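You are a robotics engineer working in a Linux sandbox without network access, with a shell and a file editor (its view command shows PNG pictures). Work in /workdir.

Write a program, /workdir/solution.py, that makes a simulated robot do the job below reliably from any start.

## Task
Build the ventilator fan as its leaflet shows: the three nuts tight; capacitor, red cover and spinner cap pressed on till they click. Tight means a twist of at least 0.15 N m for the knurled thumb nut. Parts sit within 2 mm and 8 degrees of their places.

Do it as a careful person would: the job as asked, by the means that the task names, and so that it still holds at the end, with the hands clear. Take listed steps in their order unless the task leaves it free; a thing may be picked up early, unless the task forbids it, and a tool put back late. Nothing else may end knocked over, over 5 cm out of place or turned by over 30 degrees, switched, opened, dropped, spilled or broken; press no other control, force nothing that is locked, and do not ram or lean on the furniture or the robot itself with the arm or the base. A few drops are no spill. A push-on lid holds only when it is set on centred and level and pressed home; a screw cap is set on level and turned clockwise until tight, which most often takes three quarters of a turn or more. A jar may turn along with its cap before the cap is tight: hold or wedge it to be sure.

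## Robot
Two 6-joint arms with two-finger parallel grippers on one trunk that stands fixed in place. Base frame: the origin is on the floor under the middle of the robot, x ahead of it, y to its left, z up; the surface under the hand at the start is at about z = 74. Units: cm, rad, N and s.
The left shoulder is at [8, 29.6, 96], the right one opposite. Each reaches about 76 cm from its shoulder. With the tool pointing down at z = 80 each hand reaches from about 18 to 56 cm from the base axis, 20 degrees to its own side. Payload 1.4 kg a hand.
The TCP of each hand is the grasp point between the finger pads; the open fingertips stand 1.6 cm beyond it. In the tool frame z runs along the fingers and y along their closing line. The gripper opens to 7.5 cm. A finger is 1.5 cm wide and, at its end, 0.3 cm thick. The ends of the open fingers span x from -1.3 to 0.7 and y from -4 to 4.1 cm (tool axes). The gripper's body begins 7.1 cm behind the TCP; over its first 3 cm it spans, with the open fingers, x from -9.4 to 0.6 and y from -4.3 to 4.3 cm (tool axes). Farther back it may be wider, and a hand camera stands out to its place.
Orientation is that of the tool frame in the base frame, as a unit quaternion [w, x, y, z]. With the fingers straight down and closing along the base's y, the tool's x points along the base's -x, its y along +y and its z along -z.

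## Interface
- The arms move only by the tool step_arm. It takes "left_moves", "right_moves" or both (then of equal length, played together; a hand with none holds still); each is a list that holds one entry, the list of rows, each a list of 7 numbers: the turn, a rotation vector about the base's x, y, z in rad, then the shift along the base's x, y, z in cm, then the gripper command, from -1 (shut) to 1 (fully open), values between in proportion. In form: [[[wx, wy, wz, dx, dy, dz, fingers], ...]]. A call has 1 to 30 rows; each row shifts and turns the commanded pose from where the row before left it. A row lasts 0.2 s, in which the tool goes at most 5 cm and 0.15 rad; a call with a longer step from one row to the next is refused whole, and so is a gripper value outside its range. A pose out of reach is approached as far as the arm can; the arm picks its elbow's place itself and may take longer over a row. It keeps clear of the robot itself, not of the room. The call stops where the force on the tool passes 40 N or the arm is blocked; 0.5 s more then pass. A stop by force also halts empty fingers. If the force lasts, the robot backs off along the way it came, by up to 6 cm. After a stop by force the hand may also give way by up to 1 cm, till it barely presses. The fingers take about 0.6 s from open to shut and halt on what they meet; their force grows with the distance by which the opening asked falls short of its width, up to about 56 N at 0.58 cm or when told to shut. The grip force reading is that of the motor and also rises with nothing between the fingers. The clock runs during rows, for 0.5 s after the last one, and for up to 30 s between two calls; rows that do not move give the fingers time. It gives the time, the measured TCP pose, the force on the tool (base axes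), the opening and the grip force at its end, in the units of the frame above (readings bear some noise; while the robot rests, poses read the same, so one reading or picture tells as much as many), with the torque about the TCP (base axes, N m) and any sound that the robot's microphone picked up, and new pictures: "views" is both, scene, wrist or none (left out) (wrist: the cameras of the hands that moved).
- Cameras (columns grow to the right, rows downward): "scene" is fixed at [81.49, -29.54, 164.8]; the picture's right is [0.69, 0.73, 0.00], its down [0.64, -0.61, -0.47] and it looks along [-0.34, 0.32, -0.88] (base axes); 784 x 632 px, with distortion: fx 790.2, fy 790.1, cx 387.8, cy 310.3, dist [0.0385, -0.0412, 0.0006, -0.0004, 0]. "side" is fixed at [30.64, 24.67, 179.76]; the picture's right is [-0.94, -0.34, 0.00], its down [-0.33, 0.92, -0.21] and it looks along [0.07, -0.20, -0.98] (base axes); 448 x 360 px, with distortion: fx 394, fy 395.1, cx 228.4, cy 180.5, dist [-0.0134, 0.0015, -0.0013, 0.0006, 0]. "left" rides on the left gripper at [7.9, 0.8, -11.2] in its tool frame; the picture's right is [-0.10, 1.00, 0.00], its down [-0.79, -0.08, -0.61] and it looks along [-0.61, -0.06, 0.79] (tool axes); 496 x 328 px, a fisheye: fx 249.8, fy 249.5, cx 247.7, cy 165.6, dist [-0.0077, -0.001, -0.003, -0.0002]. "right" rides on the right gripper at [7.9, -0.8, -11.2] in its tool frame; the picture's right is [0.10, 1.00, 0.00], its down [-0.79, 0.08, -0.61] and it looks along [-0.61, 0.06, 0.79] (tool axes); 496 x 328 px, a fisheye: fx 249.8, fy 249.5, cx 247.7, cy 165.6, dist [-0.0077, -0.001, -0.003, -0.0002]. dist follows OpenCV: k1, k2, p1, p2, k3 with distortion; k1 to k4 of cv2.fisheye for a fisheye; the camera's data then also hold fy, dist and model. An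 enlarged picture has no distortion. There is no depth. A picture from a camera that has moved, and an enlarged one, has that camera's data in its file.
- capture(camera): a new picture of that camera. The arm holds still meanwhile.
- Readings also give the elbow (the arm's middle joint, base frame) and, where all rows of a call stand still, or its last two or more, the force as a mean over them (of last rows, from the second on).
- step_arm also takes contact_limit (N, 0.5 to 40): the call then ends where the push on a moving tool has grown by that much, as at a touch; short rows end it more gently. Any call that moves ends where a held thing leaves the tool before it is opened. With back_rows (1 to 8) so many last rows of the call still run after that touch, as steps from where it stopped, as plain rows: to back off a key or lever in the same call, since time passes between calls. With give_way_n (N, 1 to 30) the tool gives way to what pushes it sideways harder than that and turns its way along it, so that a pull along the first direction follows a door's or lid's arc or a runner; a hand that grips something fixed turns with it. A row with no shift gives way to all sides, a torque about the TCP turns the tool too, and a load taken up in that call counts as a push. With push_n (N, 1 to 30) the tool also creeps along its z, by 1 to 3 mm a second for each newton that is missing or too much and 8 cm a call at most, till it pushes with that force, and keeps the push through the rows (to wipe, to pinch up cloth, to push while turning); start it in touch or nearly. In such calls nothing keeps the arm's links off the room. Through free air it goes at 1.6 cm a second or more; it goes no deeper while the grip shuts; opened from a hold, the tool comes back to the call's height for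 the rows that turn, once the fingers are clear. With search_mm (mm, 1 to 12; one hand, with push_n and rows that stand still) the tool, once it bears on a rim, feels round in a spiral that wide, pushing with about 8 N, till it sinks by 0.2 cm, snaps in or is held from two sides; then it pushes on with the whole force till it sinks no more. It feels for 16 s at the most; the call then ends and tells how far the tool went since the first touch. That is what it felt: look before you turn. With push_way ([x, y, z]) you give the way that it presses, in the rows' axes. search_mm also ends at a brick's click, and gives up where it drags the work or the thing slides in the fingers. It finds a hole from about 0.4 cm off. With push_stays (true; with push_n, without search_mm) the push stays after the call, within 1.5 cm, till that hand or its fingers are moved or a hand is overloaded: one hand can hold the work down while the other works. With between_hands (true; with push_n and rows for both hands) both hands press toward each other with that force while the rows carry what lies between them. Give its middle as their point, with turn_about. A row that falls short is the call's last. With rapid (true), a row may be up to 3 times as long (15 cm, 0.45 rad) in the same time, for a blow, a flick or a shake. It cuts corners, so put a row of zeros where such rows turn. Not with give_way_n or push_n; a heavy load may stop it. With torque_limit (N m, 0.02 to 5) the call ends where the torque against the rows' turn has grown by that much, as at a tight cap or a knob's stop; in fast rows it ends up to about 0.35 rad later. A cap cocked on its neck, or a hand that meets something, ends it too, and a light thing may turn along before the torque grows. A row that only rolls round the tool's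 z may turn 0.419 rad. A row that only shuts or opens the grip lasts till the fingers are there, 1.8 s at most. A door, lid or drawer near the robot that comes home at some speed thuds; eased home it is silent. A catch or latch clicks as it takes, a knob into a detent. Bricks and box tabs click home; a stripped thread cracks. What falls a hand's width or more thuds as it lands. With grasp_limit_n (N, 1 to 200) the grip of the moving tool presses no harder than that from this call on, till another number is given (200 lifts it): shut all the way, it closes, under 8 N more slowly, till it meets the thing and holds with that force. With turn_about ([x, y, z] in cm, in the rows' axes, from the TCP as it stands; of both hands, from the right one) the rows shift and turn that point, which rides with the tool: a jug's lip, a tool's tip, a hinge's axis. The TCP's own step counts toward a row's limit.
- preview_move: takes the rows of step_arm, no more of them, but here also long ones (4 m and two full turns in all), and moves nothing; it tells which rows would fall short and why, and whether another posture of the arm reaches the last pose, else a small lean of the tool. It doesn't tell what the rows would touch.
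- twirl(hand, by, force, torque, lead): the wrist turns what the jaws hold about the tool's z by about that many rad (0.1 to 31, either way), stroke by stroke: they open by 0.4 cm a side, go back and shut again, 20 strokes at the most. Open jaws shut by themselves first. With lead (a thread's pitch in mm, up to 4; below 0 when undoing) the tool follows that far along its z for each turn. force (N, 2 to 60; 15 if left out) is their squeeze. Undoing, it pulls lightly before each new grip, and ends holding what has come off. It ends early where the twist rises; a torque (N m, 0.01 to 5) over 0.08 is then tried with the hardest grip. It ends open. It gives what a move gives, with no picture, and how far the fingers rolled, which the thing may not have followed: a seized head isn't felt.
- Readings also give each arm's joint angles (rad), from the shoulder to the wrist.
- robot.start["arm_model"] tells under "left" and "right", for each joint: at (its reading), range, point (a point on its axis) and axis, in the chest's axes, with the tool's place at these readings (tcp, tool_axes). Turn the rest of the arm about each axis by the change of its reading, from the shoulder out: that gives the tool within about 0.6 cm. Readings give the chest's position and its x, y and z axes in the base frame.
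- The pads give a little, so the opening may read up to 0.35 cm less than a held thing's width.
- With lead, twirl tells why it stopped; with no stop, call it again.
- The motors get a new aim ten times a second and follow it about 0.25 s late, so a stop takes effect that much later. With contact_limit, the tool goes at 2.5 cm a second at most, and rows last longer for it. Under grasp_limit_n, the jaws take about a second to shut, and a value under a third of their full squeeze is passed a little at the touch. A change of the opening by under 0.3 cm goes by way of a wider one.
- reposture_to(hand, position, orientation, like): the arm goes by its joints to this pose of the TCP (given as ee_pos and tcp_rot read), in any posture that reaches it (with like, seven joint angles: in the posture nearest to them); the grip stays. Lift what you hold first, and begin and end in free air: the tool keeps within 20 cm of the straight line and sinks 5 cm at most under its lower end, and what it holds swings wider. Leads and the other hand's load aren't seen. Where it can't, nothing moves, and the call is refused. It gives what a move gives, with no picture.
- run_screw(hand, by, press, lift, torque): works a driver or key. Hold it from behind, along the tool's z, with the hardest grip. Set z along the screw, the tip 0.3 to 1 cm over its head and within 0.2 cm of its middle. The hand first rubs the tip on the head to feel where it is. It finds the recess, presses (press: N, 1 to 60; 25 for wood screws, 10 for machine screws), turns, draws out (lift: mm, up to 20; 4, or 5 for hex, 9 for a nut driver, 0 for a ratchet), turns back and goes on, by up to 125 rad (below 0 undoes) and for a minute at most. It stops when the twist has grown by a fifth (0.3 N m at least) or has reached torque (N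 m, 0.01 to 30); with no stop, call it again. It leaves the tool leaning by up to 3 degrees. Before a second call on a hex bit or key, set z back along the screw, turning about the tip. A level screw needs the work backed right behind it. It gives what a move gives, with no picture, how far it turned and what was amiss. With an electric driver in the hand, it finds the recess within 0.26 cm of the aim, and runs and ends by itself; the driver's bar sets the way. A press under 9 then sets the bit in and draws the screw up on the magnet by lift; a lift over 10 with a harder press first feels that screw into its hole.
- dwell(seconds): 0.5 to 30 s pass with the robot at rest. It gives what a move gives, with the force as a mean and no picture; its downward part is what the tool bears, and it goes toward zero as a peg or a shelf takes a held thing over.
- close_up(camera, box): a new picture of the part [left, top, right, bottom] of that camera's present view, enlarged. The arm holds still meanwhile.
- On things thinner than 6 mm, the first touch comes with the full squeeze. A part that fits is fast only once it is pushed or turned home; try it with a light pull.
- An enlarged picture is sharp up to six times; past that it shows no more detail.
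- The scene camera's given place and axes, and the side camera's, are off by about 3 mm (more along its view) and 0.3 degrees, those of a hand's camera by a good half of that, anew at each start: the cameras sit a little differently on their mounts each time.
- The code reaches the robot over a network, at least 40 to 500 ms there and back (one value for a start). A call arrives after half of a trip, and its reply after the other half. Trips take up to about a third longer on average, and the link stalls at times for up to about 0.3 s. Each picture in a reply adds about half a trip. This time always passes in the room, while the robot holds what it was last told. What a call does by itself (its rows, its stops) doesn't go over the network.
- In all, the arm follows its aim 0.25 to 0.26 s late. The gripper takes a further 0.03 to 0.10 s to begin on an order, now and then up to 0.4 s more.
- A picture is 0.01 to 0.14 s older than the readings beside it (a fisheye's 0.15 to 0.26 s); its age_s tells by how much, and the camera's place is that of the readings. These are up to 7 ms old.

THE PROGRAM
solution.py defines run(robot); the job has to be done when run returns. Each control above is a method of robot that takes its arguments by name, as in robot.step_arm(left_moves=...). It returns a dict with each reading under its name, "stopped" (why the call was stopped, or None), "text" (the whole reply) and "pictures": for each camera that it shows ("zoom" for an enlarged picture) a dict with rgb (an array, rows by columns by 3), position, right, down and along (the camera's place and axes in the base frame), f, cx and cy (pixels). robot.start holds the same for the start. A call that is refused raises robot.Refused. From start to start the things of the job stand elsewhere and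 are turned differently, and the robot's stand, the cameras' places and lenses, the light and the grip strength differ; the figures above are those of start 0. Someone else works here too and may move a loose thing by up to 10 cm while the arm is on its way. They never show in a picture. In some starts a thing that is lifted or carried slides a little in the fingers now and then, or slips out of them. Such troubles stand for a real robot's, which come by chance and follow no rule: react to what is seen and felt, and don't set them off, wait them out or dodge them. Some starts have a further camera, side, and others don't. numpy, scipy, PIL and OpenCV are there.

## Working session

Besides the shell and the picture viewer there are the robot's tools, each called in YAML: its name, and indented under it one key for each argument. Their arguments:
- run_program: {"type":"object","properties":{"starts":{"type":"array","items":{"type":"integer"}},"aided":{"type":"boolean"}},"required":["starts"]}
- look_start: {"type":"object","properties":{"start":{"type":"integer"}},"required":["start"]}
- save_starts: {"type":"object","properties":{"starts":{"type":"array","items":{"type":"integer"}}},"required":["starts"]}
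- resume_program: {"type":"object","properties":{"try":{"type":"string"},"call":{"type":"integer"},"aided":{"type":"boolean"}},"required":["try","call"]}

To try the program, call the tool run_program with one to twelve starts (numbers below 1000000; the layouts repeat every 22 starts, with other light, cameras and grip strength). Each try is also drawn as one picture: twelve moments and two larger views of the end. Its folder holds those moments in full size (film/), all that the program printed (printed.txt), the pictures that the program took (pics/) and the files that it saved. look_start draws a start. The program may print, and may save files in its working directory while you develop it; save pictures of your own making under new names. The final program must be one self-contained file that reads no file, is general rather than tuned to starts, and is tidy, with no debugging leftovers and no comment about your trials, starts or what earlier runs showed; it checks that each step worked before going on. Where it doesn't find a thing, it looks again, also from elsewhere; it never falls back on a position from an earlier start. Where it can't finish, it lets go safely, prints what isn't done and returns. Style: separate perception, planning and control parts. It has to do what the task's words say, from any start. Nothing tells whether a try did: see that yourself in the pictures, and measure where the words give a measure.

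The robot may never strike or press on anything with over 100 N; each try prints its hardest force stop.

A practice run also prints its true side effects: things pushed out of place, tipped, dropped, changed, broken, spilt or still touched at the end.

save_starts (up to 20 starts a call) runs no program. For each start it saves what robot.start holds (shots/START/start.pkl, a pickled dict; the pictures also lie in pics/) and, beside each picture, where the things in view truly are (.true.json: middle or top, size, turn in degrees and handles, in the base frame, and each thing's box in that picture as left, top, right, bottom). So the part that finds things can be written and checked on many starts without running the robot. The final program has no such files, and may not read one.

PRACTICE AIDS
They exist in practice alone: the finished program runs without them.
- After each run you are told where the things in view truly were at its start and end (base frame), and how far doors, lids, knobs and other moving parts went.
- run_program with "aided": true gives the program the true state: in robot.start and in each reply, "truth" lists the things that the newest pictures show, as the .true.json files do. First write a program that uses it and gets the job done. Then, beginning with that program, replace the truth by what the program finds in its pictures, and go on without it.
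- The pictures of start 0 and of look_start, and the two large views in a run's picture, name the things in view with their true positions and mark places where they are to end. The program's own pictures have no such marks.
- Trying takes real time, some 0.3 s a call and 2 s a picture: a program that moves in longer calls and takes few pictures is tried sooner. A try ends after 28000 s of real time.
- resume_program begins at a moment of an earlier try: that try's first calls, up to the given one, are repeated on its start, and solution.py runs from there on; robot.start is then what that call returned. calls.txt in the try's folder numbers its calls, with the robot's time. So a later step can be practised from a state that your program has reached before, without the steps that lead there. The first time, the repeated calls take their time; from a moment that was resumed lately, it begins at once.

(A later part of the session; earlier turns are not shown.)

```bash
cd /workdir; cat src/d_parts* src/e_fitting*
```

```text
# ======================================================================================
# Models: the fan's parts. Each has its origin in the middle of its underside
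# ======================================================================================

STUDS = [4.8 * np.array([np.cos(a), np.sin(a)]) for a in np.radians([-90, 30, 150])]
CLIP, HOLDER, ROTOR_FOOT = (-6.2, -4.8), (5.8, -5.2), 1.13


def sleeve(bore, radius, low, high, colour, x=0.0, y=0.0, chamfer=0.0, **options):
    profile = [(bore, low), (radius, low), (radius, high), (bore, high)]
    if chamfer:
        profile[2:] = [(radius, high), (bore + chamfer, high), (bore, high - chamfer)]
    return Lathe(profile, colour, x, y, **options)


def ears(low, high, bore, colour):
    solids = []
    for x, y in STUDS:
        solids.append(sleeve(bore, 0.75, low, high, colour, x, y))
        solids.append(Box((1.2, 1.1, high - low), (0.8 * x, 0.8 * y, (low + high) / 2), colour,
                          np.arctan2(y, x), weight=0))
    return solids


class Kind:
    """What all things of one sort share.

    patch is what catches the eye: its colour, its width and the height of its middle. period is the turn
    about z after which they look the same (0 for any turn). bands are the places for the fingers: the
    width there, and from which height to which.
    """

    def __init__(self, name, solids, patch, period=0.0, bands=(), two_ended=False):
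        self.name, self.solids, self.patch = name, solids, patch
        self.period, self.bands, self.two_ended = period, bands, two_ended
        self.outline = Body(solids).outline()
        self.height, self.radius = self.outline[:, 2].max(), norm(self.outline[:, :2]).max()
        self.middle = EZ * self.height / 2
        self.cloud = np.vstack([solid.cloud() for solid in solids])


FRAME = Kind("frame", [
    Box((17, 15, 0.3), (0, 0, 0.55), "plate", bevel=0.08),
    Box((5.0, 1.6, 0.01), (0, 5.83, 0.705), "white"),
    Lathe([(2.75, 0.7), (3.34, 0.7), (3.34, 2.85), (3.03, 2.85), (3.03, 2.4), (2.75, 2.4)], "grey", blind=[0]),
    sleeve(1.54, 2.75, 0.7, 0.9, "grey", blind=[0, 1]),
    Lathe([(1.21, 0.7), (1.54, 0.7), (1.54, 1.79), (1.29, 1.79), (1.21, 1.71)], "grey", blind=[0, 1]),
    sleeve(0.58, 1.21, 0.7, 1.2, "grey", blind=[0, 1]),
    sleeve(1.28, 1.53, 0.7, 2.1, "black", *CLIP, chamfer=0.13),
    Box((3.18, 2.2, 0.97), (*HOLDER, 1.185), "brown", bevel=0.03),
    Box((2.48, 1.3, 0.01), (*HOLDER, 1.675), "brown"),
    *ears(0.7, 1.4, 0.0, "grey"),
    *(Lathe([(0, 1.4), (0.22, 1.4), (0.22, 6.55), (0.1, 6.7), (0, 6.7)], "steel", *stud) for stud in STUDS),
    sleeve(0, 0.5, 0, 0.4, "grey", weight=0),
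], ("grey", 6.7, 1.8), 2 * np.pi, [(6.7, 1.3, 2.85)])
BOARD = Kind("board", [
    Box((27.05, 16.25, 1.2), (0, 0, 0.6), "wood", bevel=0.1),
    sleeve(0.48, 1.58, 1.2, 2.05, "brown", 10.5),
    *(sleeve(0, 0.2, 1.2, 2.7, "steel", 5.1, y) for y in (-5.4, 0, 5.4)),
    *(sleeve(0, 0.22, 1.2, 1.7, "steel", *at) for at in ((-5.7, -5.4), (-5.7, 0), (-5.7, 5.4), (-0.3, 5.4))),
], ("wood", 20, 1.0), 2 * np.pi)
LEAFLET = Kind("leaflet", [
    Sheet([(0, -21, 0), (0, 21, 0), (15.3, 21, 25.7), (15.3, -21, 25.7), (0, -21, 0)], "white"),
    Sheet([(0, -21, 0), (19.5, -21, 0), (19.5, 21, 0), (0, 21, 0)], "white"),
], ("white", 35, 13), 2 * np.pi)
CAPACITOR = Kind("capacitor", [
    Lathe([(0, 0), (1.26, 0), (1.26, 2.1), (1.26, 3.9), (1.26, 4.83), (1.12, 5.0), (0, 5.0)],
          ["white", "blank", "print", "white", "white", "white", "white"], blind=[2, 3]),
], ("white", 3.2, 2.5), bands=[(2.5, 2.2, 4.8)])
FUSE = Kind("fuse carrier", [
    Box((2.4, 1.2, 2.0), (0, 0, 1.0), "blank", bevel=0.1),
    Box((1.7, 0.8, 0.1), (0, 0, 1.95), "print", weight=0),
], ("white", 2.2, 1.0), np.pi, [((2.4, 1.2), 0.85, 2.0)])
COVER = Kind("red cover", [
    Box((3.9, 2.9, 3.1), (0, 0, 1.55), "red", bevel=0.25),
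], ("red", 4.0, 1.55), np.pi, [((3.9, 2.9), 1.0, 2.9)])
TUBE = Kind("tube", [
    sleeve(0.27, 0.6, 0, 4.0, "black", chamfer=0.08),
], ("black", 2.0, 2.0), bands=[(1.2, 1.5, 4.0)], two_ended=True)
BEARING = Kind("bearing", [
    Lathe([(0.42, 0), (0.6, 0), (0.95, 0), (1.2, 0), (1.2, 0.75), (1.15, 0.8), (0.95, 0.8), (0.6, 0.8), (0.47, 0.8),
           (0.42, 0.75)], ["steel", "red", "steel", "steel", "steel", "steel", "red", "steel", "steel", "steel"]),
], ("red", 2.2, 0.7), bands=[(2.4, 0.3, 0.8)], two_ended=True)
STATOR = Kind("stator", [
    sleeve(1.75, 3.0, 0.78, 3.02, "steel"),
    Lathe([(1.9, 3.05), (2.6, 3.05), (2.61, 3.44), (2.5, 3.7), (2.25, 3.8), (2.0, 3.7), (1.89, 3.44)], "copper",
          smooth=range(7), blind=[0, 1]),
    sleeve(1.9, 2.6, 0, 0.75, "copper", weight=0),
], ("copper", 6.0, 3.2), bands=[(6.0, 1.6, 3.0)], two_ended=True)
ROTOR = Kind("rotor", [
    sleeve(0, 0.39, 0, 1.46, "steel", blind=[2]),
    sleeve(0, 1.636, 1.46, 3.47, "steel"),
    sleeve(0, 0.39, 3.47, 6.27, "steel"),
    Lathe([(0, 6.27), (0.288, 6.27), (0.288, 9.9), (0.2, 10), (0, 10)], "steel"),
], ("steel", 3.3, 2.5), bands=[(0.78, 4.7, 6.2), (0.58, 6.7, 9.8)])
SPACER = Kind("nylon spacer", [
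    sleeve(0.42, 0.75, 0, 1.0, "white", chamfer=0.06),
], ("white", 1.5, 0.5), bands=[(1.5, 0.25, 1.0)], two_ended=True)
SHIELD = Kind("end shield", [
    sleeve(1.2, 3.35, 0, 1.57, "grey", blind=[0, 3]),
    sleeve(0.57, 1.58, 1.57, 2.75, "grey", blind=[0]),
    *ears(1.25, 1.6, 0.28, "grey"),
], ("grey", 6.7, 1.3), 2 * np.pi / 3, [(3.16, 1.8, 2.75)])
NUT = Kind("nut", [
    Lathe([(0.26, 0), (0.7, 0), (0.7, 0.48), (1.063, 0.48), (1.063, 1.4), (0.29, 1.4), (0.26, 1.37)], "brass"),
], ("brass", 2.2, 0.9), bands=[(2.16, 0.48, 1.4)])
COLLAR = Kind("collar", [
    sleeve(0.315, 0.9, 0, 0.9, "orange", chamfer=0.05),
], ("orange", 1.8, 0.5), bands=[(1.8, 0.2, 0.9)], two_ended=True)
BLADE = [(1.3, -0.58, 0.25), (3.73, -1.73, 0.25), (4.95, -2.12, 0.25), (5.83, -1.6, 0.25), (6.2, 0, 0.7),
         (5.83, 1.6, 1.15), (4.95, 2.12, 1.15), (3.73, 1.73, 1.15), (1.3, 0.58, 1.15)]
PROPELLER = Kind("propeller", [
    Lathe([(0.31, 0), (1.49, 0), (1.49, 2.12), (1.41, 2.2), (0.31, 2.2)], "teal"),
    *(Sheet(carry(upright(0, 0, 0, k * 2 * np.pi / 5), BLADE), "teal") for k in range(5)),
], ("teal", 11.0, 0.9), 2 * np.pi / 5, [(3.0, 1.35, 2.2)])
CAP = Kind("spinner cap", [
    Lathe([(0.3, 0.08), (0.38, 0), (1.1, 0), (1.1, 1.18), (0.92, 1.58), (0.42, 2.02), (0, 2.02), (0, 0.7), (0.3, 0.7)],
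          "white", smooth=[0, 3, 4, 5], blind=[8]),
], ("white", 2.2, 0.9), bands=[(2.2, 0.25, 1.18)])


class Thing(Body):
    """One thing in the room.

    error is how far off its place may be, and rival another pose that would have looked the same.
    fitted are the parts that it bears; misses counts the failed tries to take it.
    """

    def __init__(self, kind, at, error=0.6):
        super().__init__(kind.solids, at)
        self.kind, self.error, self.fitted = kind, error, []
        self.rival, self.doubtful, self.misses = None, False, 0

    @property
    def middle(self):
        return carry(self.at, self.kind.middle)

    @property
    def tilt(self):
        return angle_between(self.at[:3, 2], EZ)

    def outline(self):
        return carry(self.at, self.kind.outline)

    def end_for_end(self):
        """The pose in which the thing would lie the other way round."""
        across = EY if abs(self.at[2, 1]) > 0.7 else EX
        return self.at @ turned(np.eye(4), np.pi * across, self.kind.middle)

    def move_to(self, at):
        for part in self.fitted:
            part.at = at @ inverse(self.at) @ part.at
        self.at = at


class Step:
    """A part's place on the frame.

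    gates are its heights where it meets what guides it in. leans are those that the hand may have, short is
    how far over its seat the fingers may leave it, and rim the opening at which they can press on its top.
    """

    def __init__(self, kind, place, gates, rim, period=0.0, leans=(0.0,), short=0.0, on_shaft=False, clicks=False):
        self.kind, self.place, self.gates = kind, pose(None, place), [gate - place[2] for gate in gates]
        self.rim, self.period, self.leans, self.short = rim, period, leans, short
        self.on_shaft, self.clicks = on_shaft, clicks
        self.fitter, self.done = None, False


def leaflet():
    foot, shoulder, tip = ROTOR_FOOT, ROTOR_FOOT + 6.27, ROTOR_FOOT + 10
    return [
        Step(CAPACITOR, (*CLIP, 0.8), [2.1], 0.6, clicks=True),
        Step(FUSE, (*HOLDER, 1.1), [1.67], 0.2, np.pi),
        Step(COVER, (*HOLDER, 0.7), [3.1, 1.67], 1.0, np.pi, clicks=True),
        *(Step(TUBE, (*stud, 1.4), [6.7], 0.7, short=0.5) for stud in STUDS),
        Step(BEARING, (0, 0, 1.2), [1.79], 1.5, short=0.5),
        Step(STATOR, (0, 0, 1.62), [2.85, 2.07], 4.3),
        Step(ROTOR, (0, 0, foot), [3.98, 3.2, 2.0], 0.1, leans=degrees(-35, 55)),
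        Step(SPACER, (0, 0, foot + 3.47), [tip, shoulder], 1.0, short=1.0, on_shaft=True),
        Step(BEARING, (0, 0, foot + 4.47), [tip, shoulder], 1.5, short=0.5, on_shaft=True),
        Step(SHIELD, (0, 0, 4.17), [tip - 1.4, 5.45], 2.0, 2 * np.pi / 3, on_shaft=True),
        *(Step(NUT, (*stud, 5.77), [6.7], 1.2) for stud in STUDS),
        Step(COLLAR, (0, 0, shoulder), [tip], 1.0, short=0.5, on_shaft=True),
        Step(PROPELLER, (0, 0, shoulder + 0.9), [tip], 1.6, on_shaft=True),
        Step(CAP, (0, 0, shoulder + 3.1), [tip], 0.9, on_shaft=True, clicks=True),
    ]


KIT = [BOARD, FRAME] + [step.kind for step in leaflet()]


# ======================================================================================
# Perception: pictures, and models fitted to their edges
# ======================================================================================

class View:
    """An undistorted picture and the pose of its camera (x right, y down, z along the view)."""

    def __init__(self, picture, at=None):
        self.rgb, self.f = picture["rgb"], picture["f"]
        self.centre = np.array([picture["cx"], picture["cy"]])
        self.size = np.array(self.rgb.shape[1::-1])
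        self.at = camera_pose(picture) if at is None else at
        self.tensors = {}

    @property
    def eye(self):
        return self.at[:3, 3]

    def project(self, points):
        local = (np.asarray(points, float) - self.eye) @ self.at[:3, :3]
        return self.f * local[..., :2] / np.maximum(local[..., 2:], 1e-3) + self.centre

    def rays(self, pixels):
        flat = (np.asarray(pixels, float) - self.centre) / self.f
        return unit(flat @ self.at[:3, :2].T + self.at[:3, 2])

    def at_height(self, pixels, z):
        rays = self.rays(pixels)
        return self.eye + rays * ((z - self.eye[2]) / rays[..., 2:])

    def shows(self, pixels, margin=3):
        return ((pixels >= margin) & (pixels < self.size - 1 - margin)).all(-1)

    def scale(self, point):
        """Pixels for each cm at a point."""
        return self.f / max((point - self.eye) @ self.at[:3, 2], 1.0)

    def around(self, pixel, half, most=np.inf):
        """The part of the view round a pixel, made smaller where it would be over so many pixels wide."""
        low = np.clip(np.round(pixel - half), 0, self.size - 32).astype(int)
        (left, top), (right, bottom) = low, np.maximum(pixel + half, low + 32).astype(int)
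        scale = min(1.0, most / (2 * half))
        rgb = cv2.resize(self.rgb[top:bottom, left:right], None, fx=scale, fy=scale, interpolation=cv2.INTER_AREA)
        cx, cy = (self.centre - low + 0.5) * scale - 0.5
        return View({"rgb": rgb, "f": self.f * scale, "cx": cx, "cy": cy}, self.at)

    def tensor(self, blur):
        """The structure tensor of the colour gradients, and the brightness around."""
        if blur not in self.tensors:
            image = cv2.GaussianBlur(self.rgb.astype(np.float32), (0, 0), blur)
            grey = cv2.transform(image, np.full((1, 3), 1 / 3))
            image = cv2.transform(image, 1.8 * np.eye(3) - 0.8 / 3)
            gx, gy = (cv2.Sobel(image, cv2.CV_32F, *d, scale=blur / 8) for d in ((1, 0), (0, 1)))
            products = [cv2.transform(p, np.full((1, 3), 1 / 3)) for p in (gx * gx, gx * gy, gy * gy)]
            self.tensors[blur] = cv2.merge(products + [cv2.GaussianBlur(grey, (0, 0), 2 * blur) + 24])
        return self.tensors[blur]

    def edge_strength(self, pixels, normals, blur):
        """The step in colour across the normals, and its worth from 0 to 1.

        pixels has one row of places for each normal.
        """
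        pixels = pixels.astype(np.float32)
        xx, xy, yy, level = cv2.split(cv2.remap(self.tensor(blur), pixels, None, cv2.INTER_LINEAR))
        nx, ny = normals.astype(np.float32).T[..., None]
        across = xx * nx * nx + 2 * xy * nx * ny + yy * ny * ny
        step = np.sqrt(np.maximum(across - 4 * (xx + yy - across), 0))
        return step, step / (step + 0.07 * level + 1e-6)


def camera_pose(picture):
    axes = np.column_stack([picture["right"], picture["down"], picture["along"]])
    return pose(Rotation.from_matrix(axes).as_matrix(), picture["position"])


class Edges:
    """Points on the edges of a body that one view shows, in the body's own frame."""

    def __init__(self, view, body, others=(), pitch=6.0):
        self.view = view
        spacing = pitch / view.scale(body.at[:3, 3])
        eye = carry(inverse(body.at), view.eye)
        found = [edge for solid in body.solids for edge in solid.edges(eye, spacing)]
        points, tangents, weights = (np.concatenate(column) for column in zip(*found))
        keep = weights > 0
        points, tangents, weights = points[keep], tangents[keep], weights[keep]
        world = carry(body.at, points)
        rays, lengths = unit(world - view.eye), norm(world - view.eye)
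        keep = body.cast(view.eye, rays)[0] > lengths - 0.12
        whole = weights[keep].sum()
        keep &= view.shows(view.project(world))
        for other in others:
            keep[keep] = other.cast(view.eye, rays[keep])[0] > lengths[keep] - 0.12
        self.points, self.tangents, self.weights = points[keep], tangents[keep], weights[keep]
        self.share = self.weights.sum() / max(whole, 1e-9)

    def in_picture(self, at):
        world = carry(at, self.points)
        pixels = self.view.project(world)
        along = unit(self.view.project(world + 0.01 * self.tangents @ at[:3, :3].T) - pixels)
        return world, pixels, along[:, ::-1] * [1, -1]

    def match(self, at, reach):
        """For each point the offset to the likeliest edge along its normal, and that edge's worth."""
        world, pixels, normals = self.in_picture(at)
        blur = 0.9 if reach < 5 else 1.6
        stride = max(1.0, reach / 8)
        offsets = np.arange(-int(2 * reach / stride) - 1, int(2 * reach / stride) + 2) * stride
        step, worth = self.view.edge_strength(pixels[:, None] + offsets[:, None] * normals[:, None], normals, blur)
        before, here, after = step[:, :-2], step[:, 1:-1], step[:, 2:]
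        worth = worth[:, 1:-1] * ((here >= before) & (here > after))
        best = (worth * np.exp(-0.5 * (offsets[1:-1] / reach) ** 2)).argmax(1)
        pick = np.arange(len(best)), best
        bend = np.minimum(before[pick] - 2 * here[pick] + after[pick], -1e-9)
        fraction = np.clip(0.5 * (before[pick] - after[pick]) / bend, -0.5, 0.5)
        return world, normals, offsets[1:-1][best] + stride * fraction, worth[pick]

    def score(self, at, tolerance=1.5):
        """From 0 to 1: how well the picture bears the edges out."""
        if not len(self.points):
            return 0.0
        _, _, offsets, worth = self.match(at, tolerance)
        return float((self.weights * worth * np.exp(-0.5 * (offsets / tolerance) ** 2)).sum() / self.weights.sum())

    def best_shifts(self, at, reach, count=1):
        """The shifts in the picture, up to reach pixels, at which the edges fit best."""
        _, pixels, normals = self.in_picture(at)
        some = slice(None, None, max(1, len(pixels) // 160))
        pixels, normals, weights = pixels[some], normals[some], self.weights[some]
        steps = np.arange(-int(reach / 3), int(reach / 3) + 1) * 3.0
        shifts = np.stack(np.meshgrid(steps, steps), -1).reshape(-1, 2)
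        scores = weights @ self.view.edge_strength(pixels[:, None] + shifts, normals, 1.6)[1] / weights.sum()
        found = []
        for _ in range(count):
            best = scores.argmax()
            found.append((scores[best], shifts[best]))
            scores[norm(shifts - shifts[best]) < 8] = -1
        return found


class Fit:
    def __init__(self, at, score, share, spread):
        self.at, self.score, self.share, self.spread = at, score, share, spread


def fit_pose(view, body, spread, others=(), reach=8.0):
    """Moves a body till its edges lie on those of the picture, no farther than its spread makes likely."""
    at, stiffness = body.at, np.linalg.inv(spread)
    radii = [radius for radius in reach * 0.7 ** np.arange(12) if radius > 1.6] + [1.5, 1.5]
    for step, radius in enumerate(radii):
        if step in (0, len(radii) // 2):
            edges = Edges(view, Body(body.solids, at), others)
            if len(edges.points) < 6:
                return Fit(at, 0.0, 0.0, spread)
        world, normals, offsets, worth = edges.match(at, radius)
        local = (world - view.eye) @ view.at[:3, :3]
        depth = local[:, 2:]
        slopes = np.hstack([normals, -(normals * local[:, :2]).sum(1, keepdims=True) / depth])
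        slopes = slopes * view.f / depth @ view.at[:3, :3].T
        slopes = np.hstack([slopes, np.cross(world - at[:3, 3], slopes)])
        away, move = offset_between(body.at, at), np.zeros(6)
        for _ in range(4):
            misses = (offsets - slopes @ move) / (0.6 * radius)
            trust = edges.weights * worth ** 2 / (1 + misses ** 2) ** 2 / (2 + radius ** 2)
            system = slopes.T * trust @ slopes + stiffness
            move = np.linalg.solve(system, slopes.T @ (trust * offsets) - stiffness @ away)
        at = nudged(at, move)
    return Fit(at, edges.score(at), edges.share, np.linalg.inv(system))


def search_pose(view, body, spread, others=()):
    """As fit_pose, for a body that may appear many pixels off."""
    edges = Edges(view, body, others)
    if len(edges.points) < 8:
        return Fit(body.at, 0.0, 0.0, spread)
    middle = carry(body.at, edges.points.mean(0))
    moves = np.vstack([np.eye(3), np.cross(np.eye(3), middle - body.at[:3, 3])])
    slopes = (view.project(middle + 0.01 * moves) - view.project(middle)).T / 0.01
    in_picture = slopes @ spread @ slopes.T
    reach = np.clip(3 * np.sqrt(np.linalg.eigvalsh(in_picture)[-1]), 9, 130)
    starts = [nudged(body.at, spread @ slopes.T @ np.linalg.solve(in_picture, shift))
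              for _, shift in edges.best_shifts(body.at, reach, 3)]
    fits = [fit_pose(view, Body(body.solids, start), spread, others) for start in starts]
    return max(fits, key=lambda fit: fit.score * min(1, fit.share / edges.share))
```

```bash
cd /workdir; sed -n 1,340p src/h_planning*
```

```text
# ======================================================================================
# Planning: the room, and clearances in it
# ======================================================================================

class Room:
    """The things on the table, the bounds of the table itself, and finds that proved false."""

    def __init__(self):
        self.things, self.ruled_out, self.last_missed = [], [], np.array([70, 10, TABLE])
        self.near, self.left = 18.5, 40.0

    @property
    def frame(self):
        return self.of_kind(FRAME)[0]

    def of_kind(self, kind):
        return [thing for thing in self.things if thing.kind is kind]

    def loose(self, kind=None):
        fixed = [part for thing in self.things for part in thing.fitted]
        return [thing for thing in self.without(*fixed)
                if thing.kind not in (BOARD, LEAFLET, FRAME) and kind in (None, thing.kind)]

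    def missing(self):
        return [kind for kind in dict.fromkeys(KIT) for _ in range(KIT.count(kind) - len(self.of_kind(kind)))]

    def without(self, *things):
        return [thing for thing in self.things if thing not in things]

    def cleared_of(self, *things):
        """The room as it would be without some things."""
        room = copy.copy(self)
        room.things = self.without(*things)
        return room

    def around(self, thing):
        """The things that stand in the same column as a thing."""
        return [other for other in self.without(thing) if norm((other.middle - thing.middle)[:2]) < 1]

    def is_ruled_out(self, thing):
        return any(other.kind is thing.kind and norm(other.middle - thing.middle) < 2 for other in self.ruled_out)

    def support(self, place):
        """The height of the table, the board or the frame's plate under a place."""
        for thing in self.of_kind(BOARD) + self.of_kind(FRAME):
            slab = thing.solids[0]
            if (np.abs(carry(inverse(thing.at), [*place[:2], TABLE])[:2]) < slab.half[:2]).all():
                return TABLE + slab.middle[2] + slab.half[2]
        return TABLE

    def bounds_clearance(self, points):
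        x, y, z = points.T
        return min((z - TABLE).min(), (self.left - y).min(), np.maximum(x - self.near, z - TABLE - 14).min())


def clearance(body, corners, things):
    """How far a body with these corners stays from some things; exact up to about 2 cm."""
    low, high = corners.min(0) - 2, corners.max(0) + 2
    least, clouds = 2.0, []
    for thing in things:
        size = thing.kind.radius + thing.kind.height / 2
        if (thing.middle + size > low).all() and (thing.middle - size < high).all():
            cloud = carry(thing.at, thing.kind.cloud)
            clouds.append(cloud[((cloud > low) & (cloud < high)).all(1)])
            if thing.kind.radius > 2.5:
                least = min(least, thing.distance(corners).min())
    if clouds and len(points := np.vstack(clouds)):
        least = min(least, body.distance(points).min())
    return least


def hand_clearance(room, tool, opening, things):
    """The hand's least distance from the things, and that from the table and its bounds."""
    hand = Body(finger_solids(round(10 * opening)) + PALM + CAMERA_MOUNT, tool)
    corners = hand.outline()
    return clearance(hand, corners, things), room.bounds_clearance(corners)


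def load_clearance(room, kind, at, things):
    corners = carry(at, kind.outline)
    return min(clearance(Body(kind.solids, at), corners, things), room.bounds_clearance(corners))


def footprint_distance(thing, points):
    planes = ConvexHull(thing.outline()[:, :2]).equations
    return (points[:, :2] @ planes[:, :2].T + planes[:, 2]).max(1)


def backed_off(tool, distance):
    return shifted(tool, -distance * tool[:3, 2])


def awkwardness(arm, tools):
    """A cost for how near its limits an arm comes at some poses; None if one is out of reach."""
    worst = 0.0
    for tool in tools:
        q = arm.calibration.readings(tool)
        if q is None:
            return None
        worst = max(worst, 0.25 * abs(q[5]) + 0.4 * abs(q[4] - np.pi / 2) + 2 * max(0, 0.7 - q[2])
                    + 4 * max(0, 0.1 - limit_margin(q)))
    return worst


def crowding(room, tools, opening, things, least=0.05):
    """A cost for how near the hand comes to things at some poses; None if it meets one."""
    worst = 0.0
    for tool in tools:
        from_things, from_bounds = hand_clearance(room, tool, opening, things)
        if from_things < least or from_bounds < 0.05:
            return None
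        worst = max(worst, 3 * max(0, 0.7 - from_things))
    return worst


def cheapest(options, *stages):
    """A good option and its cost. Each stage adds a cost, or None to reject; later ones run only as needed."""
    queue = [(0.0, k, 0, 0.0, option) for k, option in enumerate(options)]
    while queue:
        _, k, done, cost, option = heapq.heappop(queue)
        if done == len(stages):
            return option, cost
        if (extra := stages[done](option)) is not None:
            heapq.heappush(queue, (cost + extra - 0.5 * done, k, done + 1, cost + extra, option))
    return None, np.inf


def widest_opening(room, tool, width, things):
    """How far the fingers can open from a width, there and on their way out."""
    for spare in (1.6, 1.2, 0.8):
        opening = min(width + spare, WIDEST)
        if all(hand_clearance(room, backed_off(tool, back), opening, things)[0] > 0.2 for back in (0, 1.5)):
            return opening
    return min(width + 0.5, WIDEST)


def way_up(room, thing):
    """How far a thing must rise till it is off any peg or holder."""
    return next((rise for rise in (1.3, 2.2) if load_clearance(
        room, thing.kind, shifted(thing.at, (rise - 0.7) * EZ), room.without(thing)) > 0.1), 3.0)


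def way_out(room, tool, thing, way=None):
    """How far the hand must back off, against its fingers or another way, till they are past a thing."""
    way = tool[:3, 2] if way is None else way
    for distance in np.arange(2.0, 12, 0.5):
        if hand_clearance(room, shifted(tool, -distance * way), 0, [thing])[0] > 1.2:
            return distance
    return 12.0


def hidden_share(eye, thing, things):
    """How much of a thing the others hide from an eye."""
    sights = thing.middle + 0.8 * (thing.outline() - thing.middle)[::1 + len(thing.kind.outline) // 20] - eye
    near = [other for other in things if norm(other.middle - eye) < 20 + other.kind.radius]
    return np.mean(np.any([other.cast(eye, unit(sights))[0] < norm(sights) for other in near], 0))


# ======================================================================================
# Planning: grips
# ======================================================================================

LEANS = degrees(-35, 55)


class Grip:
    """A way to hold a thing: hold is the tool's pose in the thing's frame at the pose start.

    The hand comes in along way, from the distance back. Before that it looks from higher by lift.
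    """

    def __init__(self, start, hold, width, cost):
        self.start, self.hold, self.width, self.cost = start, hold, width, cost
        self.tool, self.opening = start @ hold, WIDEST
        self.way, self.back, self.lift = self.tool[:3, 2], 0.0, 0.0

    def before(self, distance):
        return shifted(self.tool, -distance * self.way)

    @property
    def lookout(self):
        return shifted(self.before(self.back), self.lift * EZ)


def closing_lines(at, width):
    """The level lines along which the fingers can close on a band, in its thing's frame, and the widths."""
    up = at[2, :3]
    if not np.isscalar(width):
        return [(sign * line, w) for line, w in zip((EX, EY), width) for sign in (1, -1) if abs(line @ up) < 0.35]
    if abs(up[2]) > 0.98:
        return [(rot([0, 0, angle])[:, 1], width) for angle in degrees(0, 350, 10)]
    return [(sign * unit(np.cross(EZ, up)), width) for sign in (1, -1)]


def reaching(room, thing, at, turn, point, depth, width):
    """The hold whose fingertips go so far past a point of a thing, or as far as the ground lets them.

    Slanting fingers end in a corner, which has to come at least level with the point.
    """
    axes = at[:3, :3] @ turn
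    sine, roll, cosine = np.abs(axes[2])
    floor = min(thing.outline()[:, 2].min(), room.support(thing.middle))
    beyond = min(depth, (carry(at, point)[2] - floor - 0.12 - 0.6 * sine - (width / 2 + 1) * roll) / cosine)
    ahead = (axes[:, 2] * [1, 1, 0]) @ at[:3, :3] * max(0, 0.75 * sine - beyond)
    return pose(turn, point + ahead - turn[:, 2] * (FINGERTIP - beyond))


def band_grips(room, thing, leans):
    """Grips round a thing's axis. Their lean is the tilt that the tool has when the thing is upright."""
    starts = [thing.at] + [thing.end_for_end()] * thing.kind.two_ended
    for at, (band, low, high) in itertools.product(starts, thing.kind.bands):
        for (line, width), lean in itertools.product(closing_lines(at, band), leans):
            turn = tool_turn(np.arctan2(-line[0], line[1]), lean)
            slant = angle_between(at[:3, :3] @ turn[:, 2], -EZ)
            depth = np.clip((high - low) / 2, 0.25, 0.9)
            lowest = min(low + depth * max(0, np.cos(lean)) + 0.58 * abs(np.sin(lean)), high - 0.15)
            heights = [lowest] + [high - 0.45] * int(lean < -0.3 and high - lowest > 0.7)
            for height in heights if slant < 0.99 else []:
                hold = reaching(room, thing, at, turn, EZ * height, depth, width)
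                yield Grip(at, hold, width, (abs(lean) + slant) / 2)


def plain_grips(room, thing):
    """Grips across a thing's thickest part, however it lies. On a round side they need not close level."""
    kind, axes = thing.kind, thing.at[:3, :3]
    lying, point = abs(axes[2, 2]) < 0.25, EZ * kind.patch[2]
    rolls = degrees(-30, 30, 10) if lying and not kind.period else [0.0]
    lines = [(line, np.ptp(kind.outline @ line), roll)
             for line, _ in closing_lines(thing.at, kind.bands[0][0]) for roll in rolls]
    if abs(axes[2, 2]) < 0.1 and kind.height < 5.5:
        lines, point = lines + [(EZ, kind.height, 0.0), (-EZ, kind.height, 0.0)], kind.middle
    for (line, width, roll), tilt in itertools.product(lines, LEANS):
        x, y, _ = axes @ line
        turn = rot(roll * EZ) @ axes.T @ tool_turn(np.arctan2(-x, y), tilt)
        hold = reaching(room, thing, thing.at, turn, point, 0.7, width)
        if width < WIDEST - 0.6 and (carry(hold, FINGERTIP * EZ) - point) @ turn[:, 2] > 0.15 * abs(roll):
            yield Grip(thing.at, hold, width, abs(tilt) + 2 * abs(roll))


def reach_cost(arm, near, spare, grip):
    """A cost for reaching a grip with some cm to spare; near is a tool pose to keep close to."""
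    outward = unit((grip.tool[:3, 3] - arm.linkage.base) * [1, 1, 0])
    cost = awkwardness(arm, [shifted(grip.tool, spare * outward), shifted(grip.tool, 1.5 * EZ), grip.before(4)])
    change = 0 if near is None or cost is None else 2 * norm(offset_between(near, grip.tool)[3:])
    return None if cost is None else cost + grip.cost + change


def entry_cost(room, thing, grip):
    """A cost for getting the fingers round a thing. It chooses how far they open for that."""
    if hand_clearance(room, grip.tool, grip.width + 0.4, [thing])[0] < 0:
        return None
    way_in = [grip.before(distance) for distance in (0, 1.5, 3)]
    for spare, extra in ((1.6, 0.0), (1.0, 0.4), (0.6, 1.0)):
        grip.opening = min(grip.width + spare, WIDEST)
        cost = crowding(room, way_in, grip.opening, room.without(thing), 0.08 + 0.1 * min(thing.misses, 2))
        if cost is not None:
            return cost + extra
    return None


def lookout_cost(room, arm, thing, grip):
    """A cost for seeing a thing before the fingers go in. It chooses where the hand waits for that."""
    grip.back = way_out(room, grip.tool, thing, grip.way) + (thing.rival is not None)
    low = TABLE + 5 - (grip.before(grip.back) @ arm.calibration.lens())[2, 3]
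    for lift in np.arange(np.clip(low, 0, 2.5), 5.1, 1.25):
        grip.lift = lift
        hidden = hidden_share((grip.lookout @ arm.calibration.lens())[:3, 3], thing, room.without(thing))
        if hidden < 0.25:
            break
    if hidden > 0.6 or arm.calibration.readings(grip.lookout) is None:
        return None
    return 0.3 * grip.lift + 2 * max(0, hidden - 0.25)


def best_grip(room, arm, thing, grips, onward=lambda grip: 0.0, near=None):
    """The best grip with which an arm can lift a thing, and its cost. Each miss asks for wider margins."""
    if norm((thing.middle - arm.linkage.base)[:2]) > 74:
        return None, np.inf
    return cheapest(grips, partial(reach_cost, arm, near, 0.4 * min(thing.misses, 3)), partial(entry_cost, room, thing),
                    partial(lookout_cost, room, arm, thing), onward)


# ======================================================================================
# Planning: errands, in each of which an arm brings a thing elsewhere
# ======================================================================================

SITE = np.array([33.0, 0.0])
NUT_OPENING = 3.4


def best_release(room, arm, hold, width, places, rise, things, onward=lambda at: 0.0):
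    """The best of some (cost, pose) pairs for a held thing that comes from so far above, and its cost."""
    def tools(at):
        return [shifted(at @ hold, EZ * height) for height in (0, rise, rise / 2)]

    def reach(place):
        cost = awkwardness(arm, tools(place[1])[:2] + [shifted(place[1] @ hold, -0.7 * EZ)])
        return None if cost is None else cost + place[0]

    best, cost = cheapest(places, reach, lambda place: crowding(room, tools(place[1]), width + 0.6, things),
                          lambda place: onward(place[1]))
    return best and best[1], cost


def turns_of(at, period):
    return [at @ upright(0, 0, 0, angle) for angle in np.arange(0, 2 * np.pi - 0.01, period or np.radians(10))]


def free_spots(room, arm, thing, takers, keep_clear):
    """Some (cost, place) pairs on the table that have room round them and suit an arm and one of the takers."""
    x, y = np.meshgrid(np.arange(room.near + 6, 50, 1.5), np.arange(-44, room.left - 7, 1.5))
    spots = np.stack([x.ravel(), y.ravel()], 1)
    size = max(thing.kind.radius, thing.kind.height / 2)
    gaps = np.min([footprint_distance(other, spots) for other in [*room.without(thing), *keep_clear]], 0) - size
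    reach = np.min([norm(spots - taker.linkage.base[:2]) for taker in takers], 0)
    gaps[reach > 46] = 0
    costs = (0.4 * np.maximum(5.5 - gaps, 0) + 0.25 * np.maximum(np.abs(reach - 35) - 5, 0)
             + 0.1 * np.maximum(norm(spots - arm.linkage.base[:2]) - 42, 0)
             + 0.015 * norm(spots - thing.middle[:2]) + 0.15 * np.maximum(29 - spots[:, 0], 0))
    chosen = []
    for k in np.argsort(costs):
        if gaps[k] > 1.2 and len(chosen) < 7 and all(norm(spots[k] - spot) > 5 for _, spot in chosen):
            chosen.append((costs[k], spots[k]))
    return chosen


def resting_places(kind, turn, spots):
    """The (cost, pose) pairs for a thing with some turn, and any turn about the vertical, at these spots."""
    at = pose(turn, -(turn @ kind.middle) * [1, 1, 0] - EZ * (kind.outline @ turn[2]).min())
    return [(cost, upright(*spot, TABLE, yaw) @ at) for cost, spot in spots for yaw in degrees(0, 345, 15)]


class Errand:
    """Takes a thing to a free spot and stands it upright there, for one of the takers to go on with.

    sequel makes the errand that has to be possible from there.
    """

    rise = 1.5
```

```bash
cd /workdir; sed -n 341,700p src/h_planning*
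```

```text
    def __init__(self, room, arm, thing, takers=(), keep_clear=(), sequel=None):
        self.room, self.arm, self.thing = room, arm, thing
        self.takers, self.keep_clear, self.sequel = takers or [arm], keep_clear, sequel
        self.grip, self.cost, self.prospects = None, np.inf, {}

    def grips(self):
        return band_grips(self.room, self.thing, LEANS)

    def spots(self):
        return free_spots(self.room, self.arm, self.thing, self.takers, self.keep_clear)

    def places(self, hold):
        return resting_places(self.thing.kind, np.eye(3), self.spots)

    def onward(self, at):
        """A cost for going on from a pose; None if the sequel is not possible from there."""
        if not self.sequel:
            return 0.0
        left, room = Thing(self.thing.kind, at), self.room.cleared_of(self.thing)
        yaw = yaw_of(at) % left.kind.period if left.kind.period and abs(at[2, 2]) > 0.9 else 0
        key = tuple(np.r_[left.middle[:2], 4 * at[:2, 2], 4 * yaw].round())
        if key not in self.prospects:
            self.prospects[key] = min(self.sequel(room, arm, left).plan().cost for arm in self.takers)
        return 0.3 * self.prospects[key] if np.isfinite(self.prospects[key]) else None

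    def release(self, hold, width, drop=0.0, onward=None):
        """The best pose in which to let the thing go, up to drop over its place, and its cost."""
        places = [(cost, shifted(at, drop * EZ)) for cost, at in self.places(hold)]
        return best_release(self.room, self.arm, hold, width, places, self.rise, self.room.without(self.thing),
                            onward or self.onward)

    def destination(self):
        """Where to let the thing go, as it truly lies in the fingers; None if there is no such pose."""
        places = (self.release(self.arm.hold, self.arm.grip.width, drop, onward)[0]
                  for onward in (self.onward, lambda at: 0.0) for drop in (0, 0.15, 0.3, 0.5))
        return next((place for place in places if place is not None), None)

    def sort_of(self, hold):
        """What the release depends on."""
        return tuple(hold[2].round(1))

    def plan(self, near=None):
        costs = {}

        def release_cost(grip):
            key = grip.width, self.sort_of(grip.hold)
            if key not in costs:
                costs[key] = self.release(grip.hold, grip.width)[1]
            return costs[key] if np.isfinite(costs[key]) else None

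        self.grip, self.cost = best_grip(self.room, self.arm, self.thing, self.grips(), release_cost, near)
        self.cost += self.thing.misses
        return self


class Moving(Errand):
    """Takes a thing to a free spot and leaves it lying as it does."""

    def grips(self):
        return plain_grips(self.room, self.thing)

    def places(self, hold):
        return resting_places(self.thing.kind, self.thing.at[:3, :3], self.spots)

    def sort_of(self, hold):
        return tuple((self.thing.at @ hold)[2].round(1))


class Tipping(Moving):
    """Takes a thing that stands on its head to a free spot and lays it on its side."""

    def places(self, hold):
        upended = rot(swing(self.thing.at[:3, 2], -EZ)) @ self.thing.at[:3, :3]
        return [place for sign in (1, -1)
                for place in resting_places(self.thing.kind, upended @ rot(sign * np.pi / 2 * hold[:3, 1]), self.spots)]


class Raking(Errand):
    """Drags a low thing a few cm with the fingertips, to where the fingers can get round it."""

    LENGTH = 4.5

    def grips(self):
        """The fingers come down behind the thing, as a fork or shut; far out they lie on their side."""
        thing, width = self.thing, 2 * min(self.thing.kind.radius, self.thing.kind.height)
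        ground, corners = self.room.support(thing.middle), thing.outline() - thing.middle
        shapes = [(tilt, 0.0, opening) for tilt in degrees(0, 50, 10) for opening in (0.5 * width, 0.0)]
        shapes += [(tilt, roll, 0.0) for tilt in degrees(54, 70, 4) for roll in degrees(-90, 90, 30) if abs(roll) > 0.1]
        for (tilt, roll, opening), heading in itertools.product(shapes, degrees(0, 350, 10)):
            turn = tool_turn(heading, tilt) @ rot(roll * EZ)
            tips = np.array([(x, y, FINGERTIP) for x in (-0.55, 0.6) for y in (-0.22, 0.22)]) @ turn.T
            low = tips[tips[:, 2] < tips[:, 2].min() + 0.05].mean(0) if tilt else turn @ [0.6, 0, FINGERTIP]
            for skew in (0.0, 0.35, -0.35):
                way = -rot((heading + skew) * EZ)[:, 0]
                tip = np.r_[(thing.middle - way * (0.6 - (corners @ way).min()))[:2], ground + 0.15]
                grip = Grip(np.eye(4), pose(turn, tip - low), 0.0, tilt + abs(skew) + 0.7 * (opening == 0))
                grip.opening, grip.way, grip.stroke = opening, -EZ, self.LENGTH * way
                yield grip

    def stroke_cost(self, grip):
        room, thing, others = self.room, self.thing, self.room.without(self.thing)
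        gaps = [load_clearance(room, thing.kind, shifted(thing.at, part * grip.stroke + 0.35 * EZ), others)
                for part in (0, 0.33, 0.67, 1)]
        blocked = min(gaps) < min(gaps[0], 0.1) - 0.1 or gaps[-1] < 0.1
        if blocked or room.support(thing.middle + 1.2 * grip.stroke) != room.support(thing.middle):
            return None
        tools = [shifted(grip.tool, part * grip.stroke + rise * EZ) for part in (0, 0.5, 1) for rise in (0, 2)]
        return None if awkwardness(self.arm, tools[-2:]) is None else crowding(room, tools, grip.opening, others)

    def outlook(self, grip):
        """A cost for taking the thing after a stroke or, if that is still not possible, for its distance."""
        key = tuple(grip.stroke.round(1))
        if key not in self.prospects:
            left, room = Thing(self.thing.kind, shifted(self.thing.at, grip.stroke)), self.room.cleared_of(self.thing)
            self.prospects[key] = min(min(best_grip(room, arm, left, plain_grips(room, left))[1],
                                          0.15 * norm(left.middle - arm.linkage.base)) for arm in self.takers)
        return self.prospects[key]

    def plan(self, near=None):
        low = self.thing.outline()[:, 2].max() < self.room.support(self.thing.middle) + 2.9
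        self.grip, self.cost = cheapest(self.grips() if low else [], partial(reach_cost, self.arm, near, 0),
                                        self.stroke_cost, partial(lookout_cost, self.room, self.arm, self.thing),
                                        self.outlook)
        return self


class Fitting(Errand):
    """Takes a part to its place on the frame."""

    def __init__(self, room, arm, thing, step):
        super().__init__(room, arm, thing)
        self.step, self.rise = step, step.gates[0] + 2.4

    def grips(self):
        return band_grips(self.room, self.thing, self.step.leans)

    def places(self, hold):
        return [(2 * short, shifted(at, short * EZ)) for short in np.arange(0, self.step.short + 0.01, 0.125)
                for at in turns_of(self.room.frame.at @ self.step.place, self.step.period)]

    def sort_of(self, hold):
        return super().sort_of(hold), round(10 * (yaw_of(hold @ pose(DOWN)) % self.step.period)) if self.step.period else 0


class Siting(Errand):
    """Takes the frame to where both arms work well."""

    def __init__(self, room, arm, site):
        super().__init__(room, arm, room.frame)
        self.site = site

    def places(self, hold):
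        return [(10 * abs(yaw), self.site @ upright(0, 0, 0, yaw)) for yaw in (0, 0.06, -0.06)]

    def sort_of(self, hold):
        return tuple(hold[:3].round(2).ravel())


def site_cost(at):
    """The frame stands best in the middle, with no stud between the shaft and the robot."""
    x, y = np.abs(at[:2, 3] - SITE)
    stud, holder = carry(at, [[*stud, 0] for stud in STUDS])[:, 0].min(), carry(at, [*HOLDER, 0])[0]
    return 0.1 * x * x + 0.06 * y * y + 0.8 * max(0, 30.5 - stud) + 0.6 * max(0, 27.5 - holder)


def in_the_way(room, site):
    """The things that lie where the frame is to stand."""
    plate = Thing(FRAME, site)
    return [thing for thing in room.without(room.frame)
            if footprint_distance(plate, carry(thing.at, thing.kind.cloud)).min() < 1.0]


def choose_site(room, arms):
    """A pose for the frame to which an arm can bring it, with as little as can be to clear away."""
    frame = room.frame
    sites = [upright(*SITE + shift, TABLE, yaw) for shift in pixel_grid([-2, -8], [6, 8], 5)
             for yaw in yaw_of(frame.at) + degrees(-80, 80, 20)]

    def clearing(site):
        things = in_the_way(room, site)
        return 2.5 * len(things) if all(thing in room.loose() and thing.kind is not ROTOR for thing in things) else None

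    def carrying(site):
        if site is frame.at:
            return 0.0
        cost = min(Siting(room.cleared_of(*in_the_way(room, site)), arm, site).plan().cost for arm in arms)
        return 1 + 0.3 * cost if np.isfinite(cost) else None

    return cheapest([frame.at, *sites], site_cost, clearing, carrying)[0]


def first_feasible(*groups):
    """The cheapest errand of the first group that has one which can be done."""
    for errands in groups:
        best = min((errand.plan() for errand in errands), key=lambda errand: errand.cost, default=None)
        if best and best.grip:
            return best
    return None


def removal(room, arms, thing, keep_clear):
    """An errand that takes a thing out of the way."""
    return first_feasible([Errand(room, arm, thing, arms, keep_clear) for arm in arms],
                          [Moving(room, arm, thing, arms, keep_clear) for arm in arms])


def ways_on(room, arm, thing, step, takers):
    """The errands that bring a thing nearer to its place, the most direct one first."""
    fitting, tipping = partial(Fitting, step=step), partial(Tipping, sequel=Errand)
    standing = [] if thing.kind is ROTOR else [Errand(room, arm, thing, takers, sequel=fitting)]
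    if thing.tilt > 2.3 and not thing.kind.two_ended:
        others = [Tipping(room, arm, thing, takers, sequel=Errand), Moving(room, arm, thing, takers, sequel=tipping)]
    elif abs(thing.at[2, 2]) < 0.25:
        others = [Moving(room, arm, thing, takers, sequel=Errand if standing else fitting)]
    else:
        others = []
    return [fitting(room, arm, thing), *standing, *others]


def next_errand(room, arms, step, roundabout=True):
    """The errand that fits a part for a step, or else one that makes that easier."""
    things = room.loose(step.kind)
    hold = pose(DOWN, EZ * (step.kind.bands[0][2] + FINGERTIP - 0.4))
    takers = [arm for arm in arms if Fitting(room, arm, things[0], step).release(hold, 2.0)[0] is not None] or arms
    ways = [ways_on(room, arm, thing, step, takers) for arm in arms for thing in things]
    errand = first_feasible(*([way[k] for way in ways if k < len(way)] for k in range(4)))
    if errand or not roundabout:
        return errand
    gaps = {other: min(norm(other.middle - thing.middle) for thing in things) - other.kind.radius
            for other in room.loose() if other not in things}
    neighbours = sorted((other for other in gaps if gaps[other] < 14), key=gaps.get)[:4]
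    for other in neighbours:
        if next_errand(room.cleared_of(other), arms, step, False) and (errand := removal(room, arms, other, [other])):
            return errand
    raking = first_feasible([Raking(room, arm, thing, arms) for arm in arms for thing in things])
    return raking or next(filter(None, (removal(room, arms, other, [other]) for other in neighbours)), None)


def nut_stroke(room, arm, step, hold, things):
    """A nut's pose at the start of the longest clockwise stroke that the hand can make, and the stroke's angle."""
    places = turns_of(room.frame.at @ step.place, 0)[::-1]
    free = [awkwardness(arm, [at @ hold, shifted(at @ hold, 3.5 * EZ)]) is not None
            and crowding(room, [at @ hold], NUT_OPENING, things) is not None
            and crowding(room, [at @ hold], NUT_OPENING, room.of_kind(ROTOR), 0.4) is not None for at in places]
    runs = [len(list(itertools.takewhile(bool, free[k:] + free[:k]))) - 1 for k in range(len(free))]
    first, count = int(np.argmax(runs)), min(max(runs), 17)
    if count < 4:
        return None, 0.0
    return places[(first + (max(runs) - count) // 2) % len(places)], count * 2 * np.pi / len(places)


# ======================================================================================
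# Planning: viewpoints and routes
# ======================================================================================

def viewpoint(room, arm, point, distance, swerve=0.0, tilt=0.1):
    """A pose of the tool, high over all things, from which its camera sees a point; None if there is none."""
    way = (point - arm.linkage.base) * [1, 1, 0]
    turn = tool_turn(np.arctan2(way[1], way[0]) + swerve, tilt)
    best = pose(turn, point - turn @ (arm.calibration.lens()[:3, 3] + distance * np.array([-0.35, 0, 0.94])))
    for pull, height in itertools.product(sorted(range(-8, 30, 2), key=abs), (87, 92)):
        tool = shifted(best, EZ * max(0, height - best[2, 3]) - pull * unit(way))
        if arm.calibration.readings(tool, 0.08) is not None and min(hand_clearance(room, tool, WIDEST, room.things)) > 1.9:
            return tool
    return None


def folded(swivel):
    return np.array([swivel, -0.45, 1.9, 1.5, np.pi / 2, 0])


def out_of_view(linkage, eye):
    """The folded posture in which an arm hides least of the table from the scene camera's eye."""
    rays = unit(pixel_grid([22, -42], [72, 42], 24) @ [EX, EY] + TABLE * EZ - eye)

    def hidden(q):
        tool, joints = linkage.chain(q)
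        limbs = strung(np.vstack([joints, tool[:3, 3]]), 3) - eye
        return (norm(np.cross(limbs[:, None], rays)).min(0) < 7).mean()

    swivels = [0.0, 0.5] if linkage.sign > 0 else [0.5, 0.0, -0.6, -1.2]
    return min(map(folded, swivels), key=hidden)


def raised(arm, tool, height):
    """Joint readings for the tool lifted to a height, and drawn in as far as that takes."""
    tool = shifted(tool, EZ * max(0, height - tool[2, 3]))
    inward = unit((arm.linkage.base - tool[:3, 3]) * [1, 1, 0])
    for pull in sorted(range(-12, 25), key=abs):
        q = arm.calibration.readings(shifted(tool, inward * pull))
        if q is not None:
            return q
    return None


def route(room, arm, goal):
    """Joint readings along the lowest way to the goal's on which the hand and its load stay clear."""
    things = room.without(arm.load)

    def gap(q):
        tool = arm.calibration.tool(q)
        least = min(hand_clearance(room, tool, arm.opening, things))
        if arm.load:
            least = min(least, load_clearance(room, arm.load.kind, tool @ inverse(arm.hold), things))
        return least

    ends = [(arm.linkage.tool(q)[:3, 3], gap(q)) for q in (arm.q, goal)]
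    best, best_shortfall = [arm.q, goal], np.inf
    for height in (0, 80, 84, 88, 92, 96, 100):
        start, end = arm.tool, arm.calibration.tool(goal)
        off_wall = [shifted(tool, min(0, room.left - 12 - tool[1, 3]) * EY) for tool in (start, end)]
        vias = [raised(arm, tool, height) for tool in (start, *off_wall, end) if height]
        path = [arm.q] + [q for q in vias if q is not None] + [goal]
        shortfall = 0.0
        for q in strung(np.array(path), 0.04):
            place = arm.linkage.tool(q)[:3, 3]
            wanted = min(1.8, *(free - 0.15 + 0.3 * norm((place - point)[:2]) for point, free in ends))
            shortfall = max(shortfall, wanted - gap(q))
            if shortfall >= best_shortfall:
                break
        if shortfall < best_shortfall:
            best, best_shortfall = path, shortfall
        if shortfall <= 0:
            break
    return best
```

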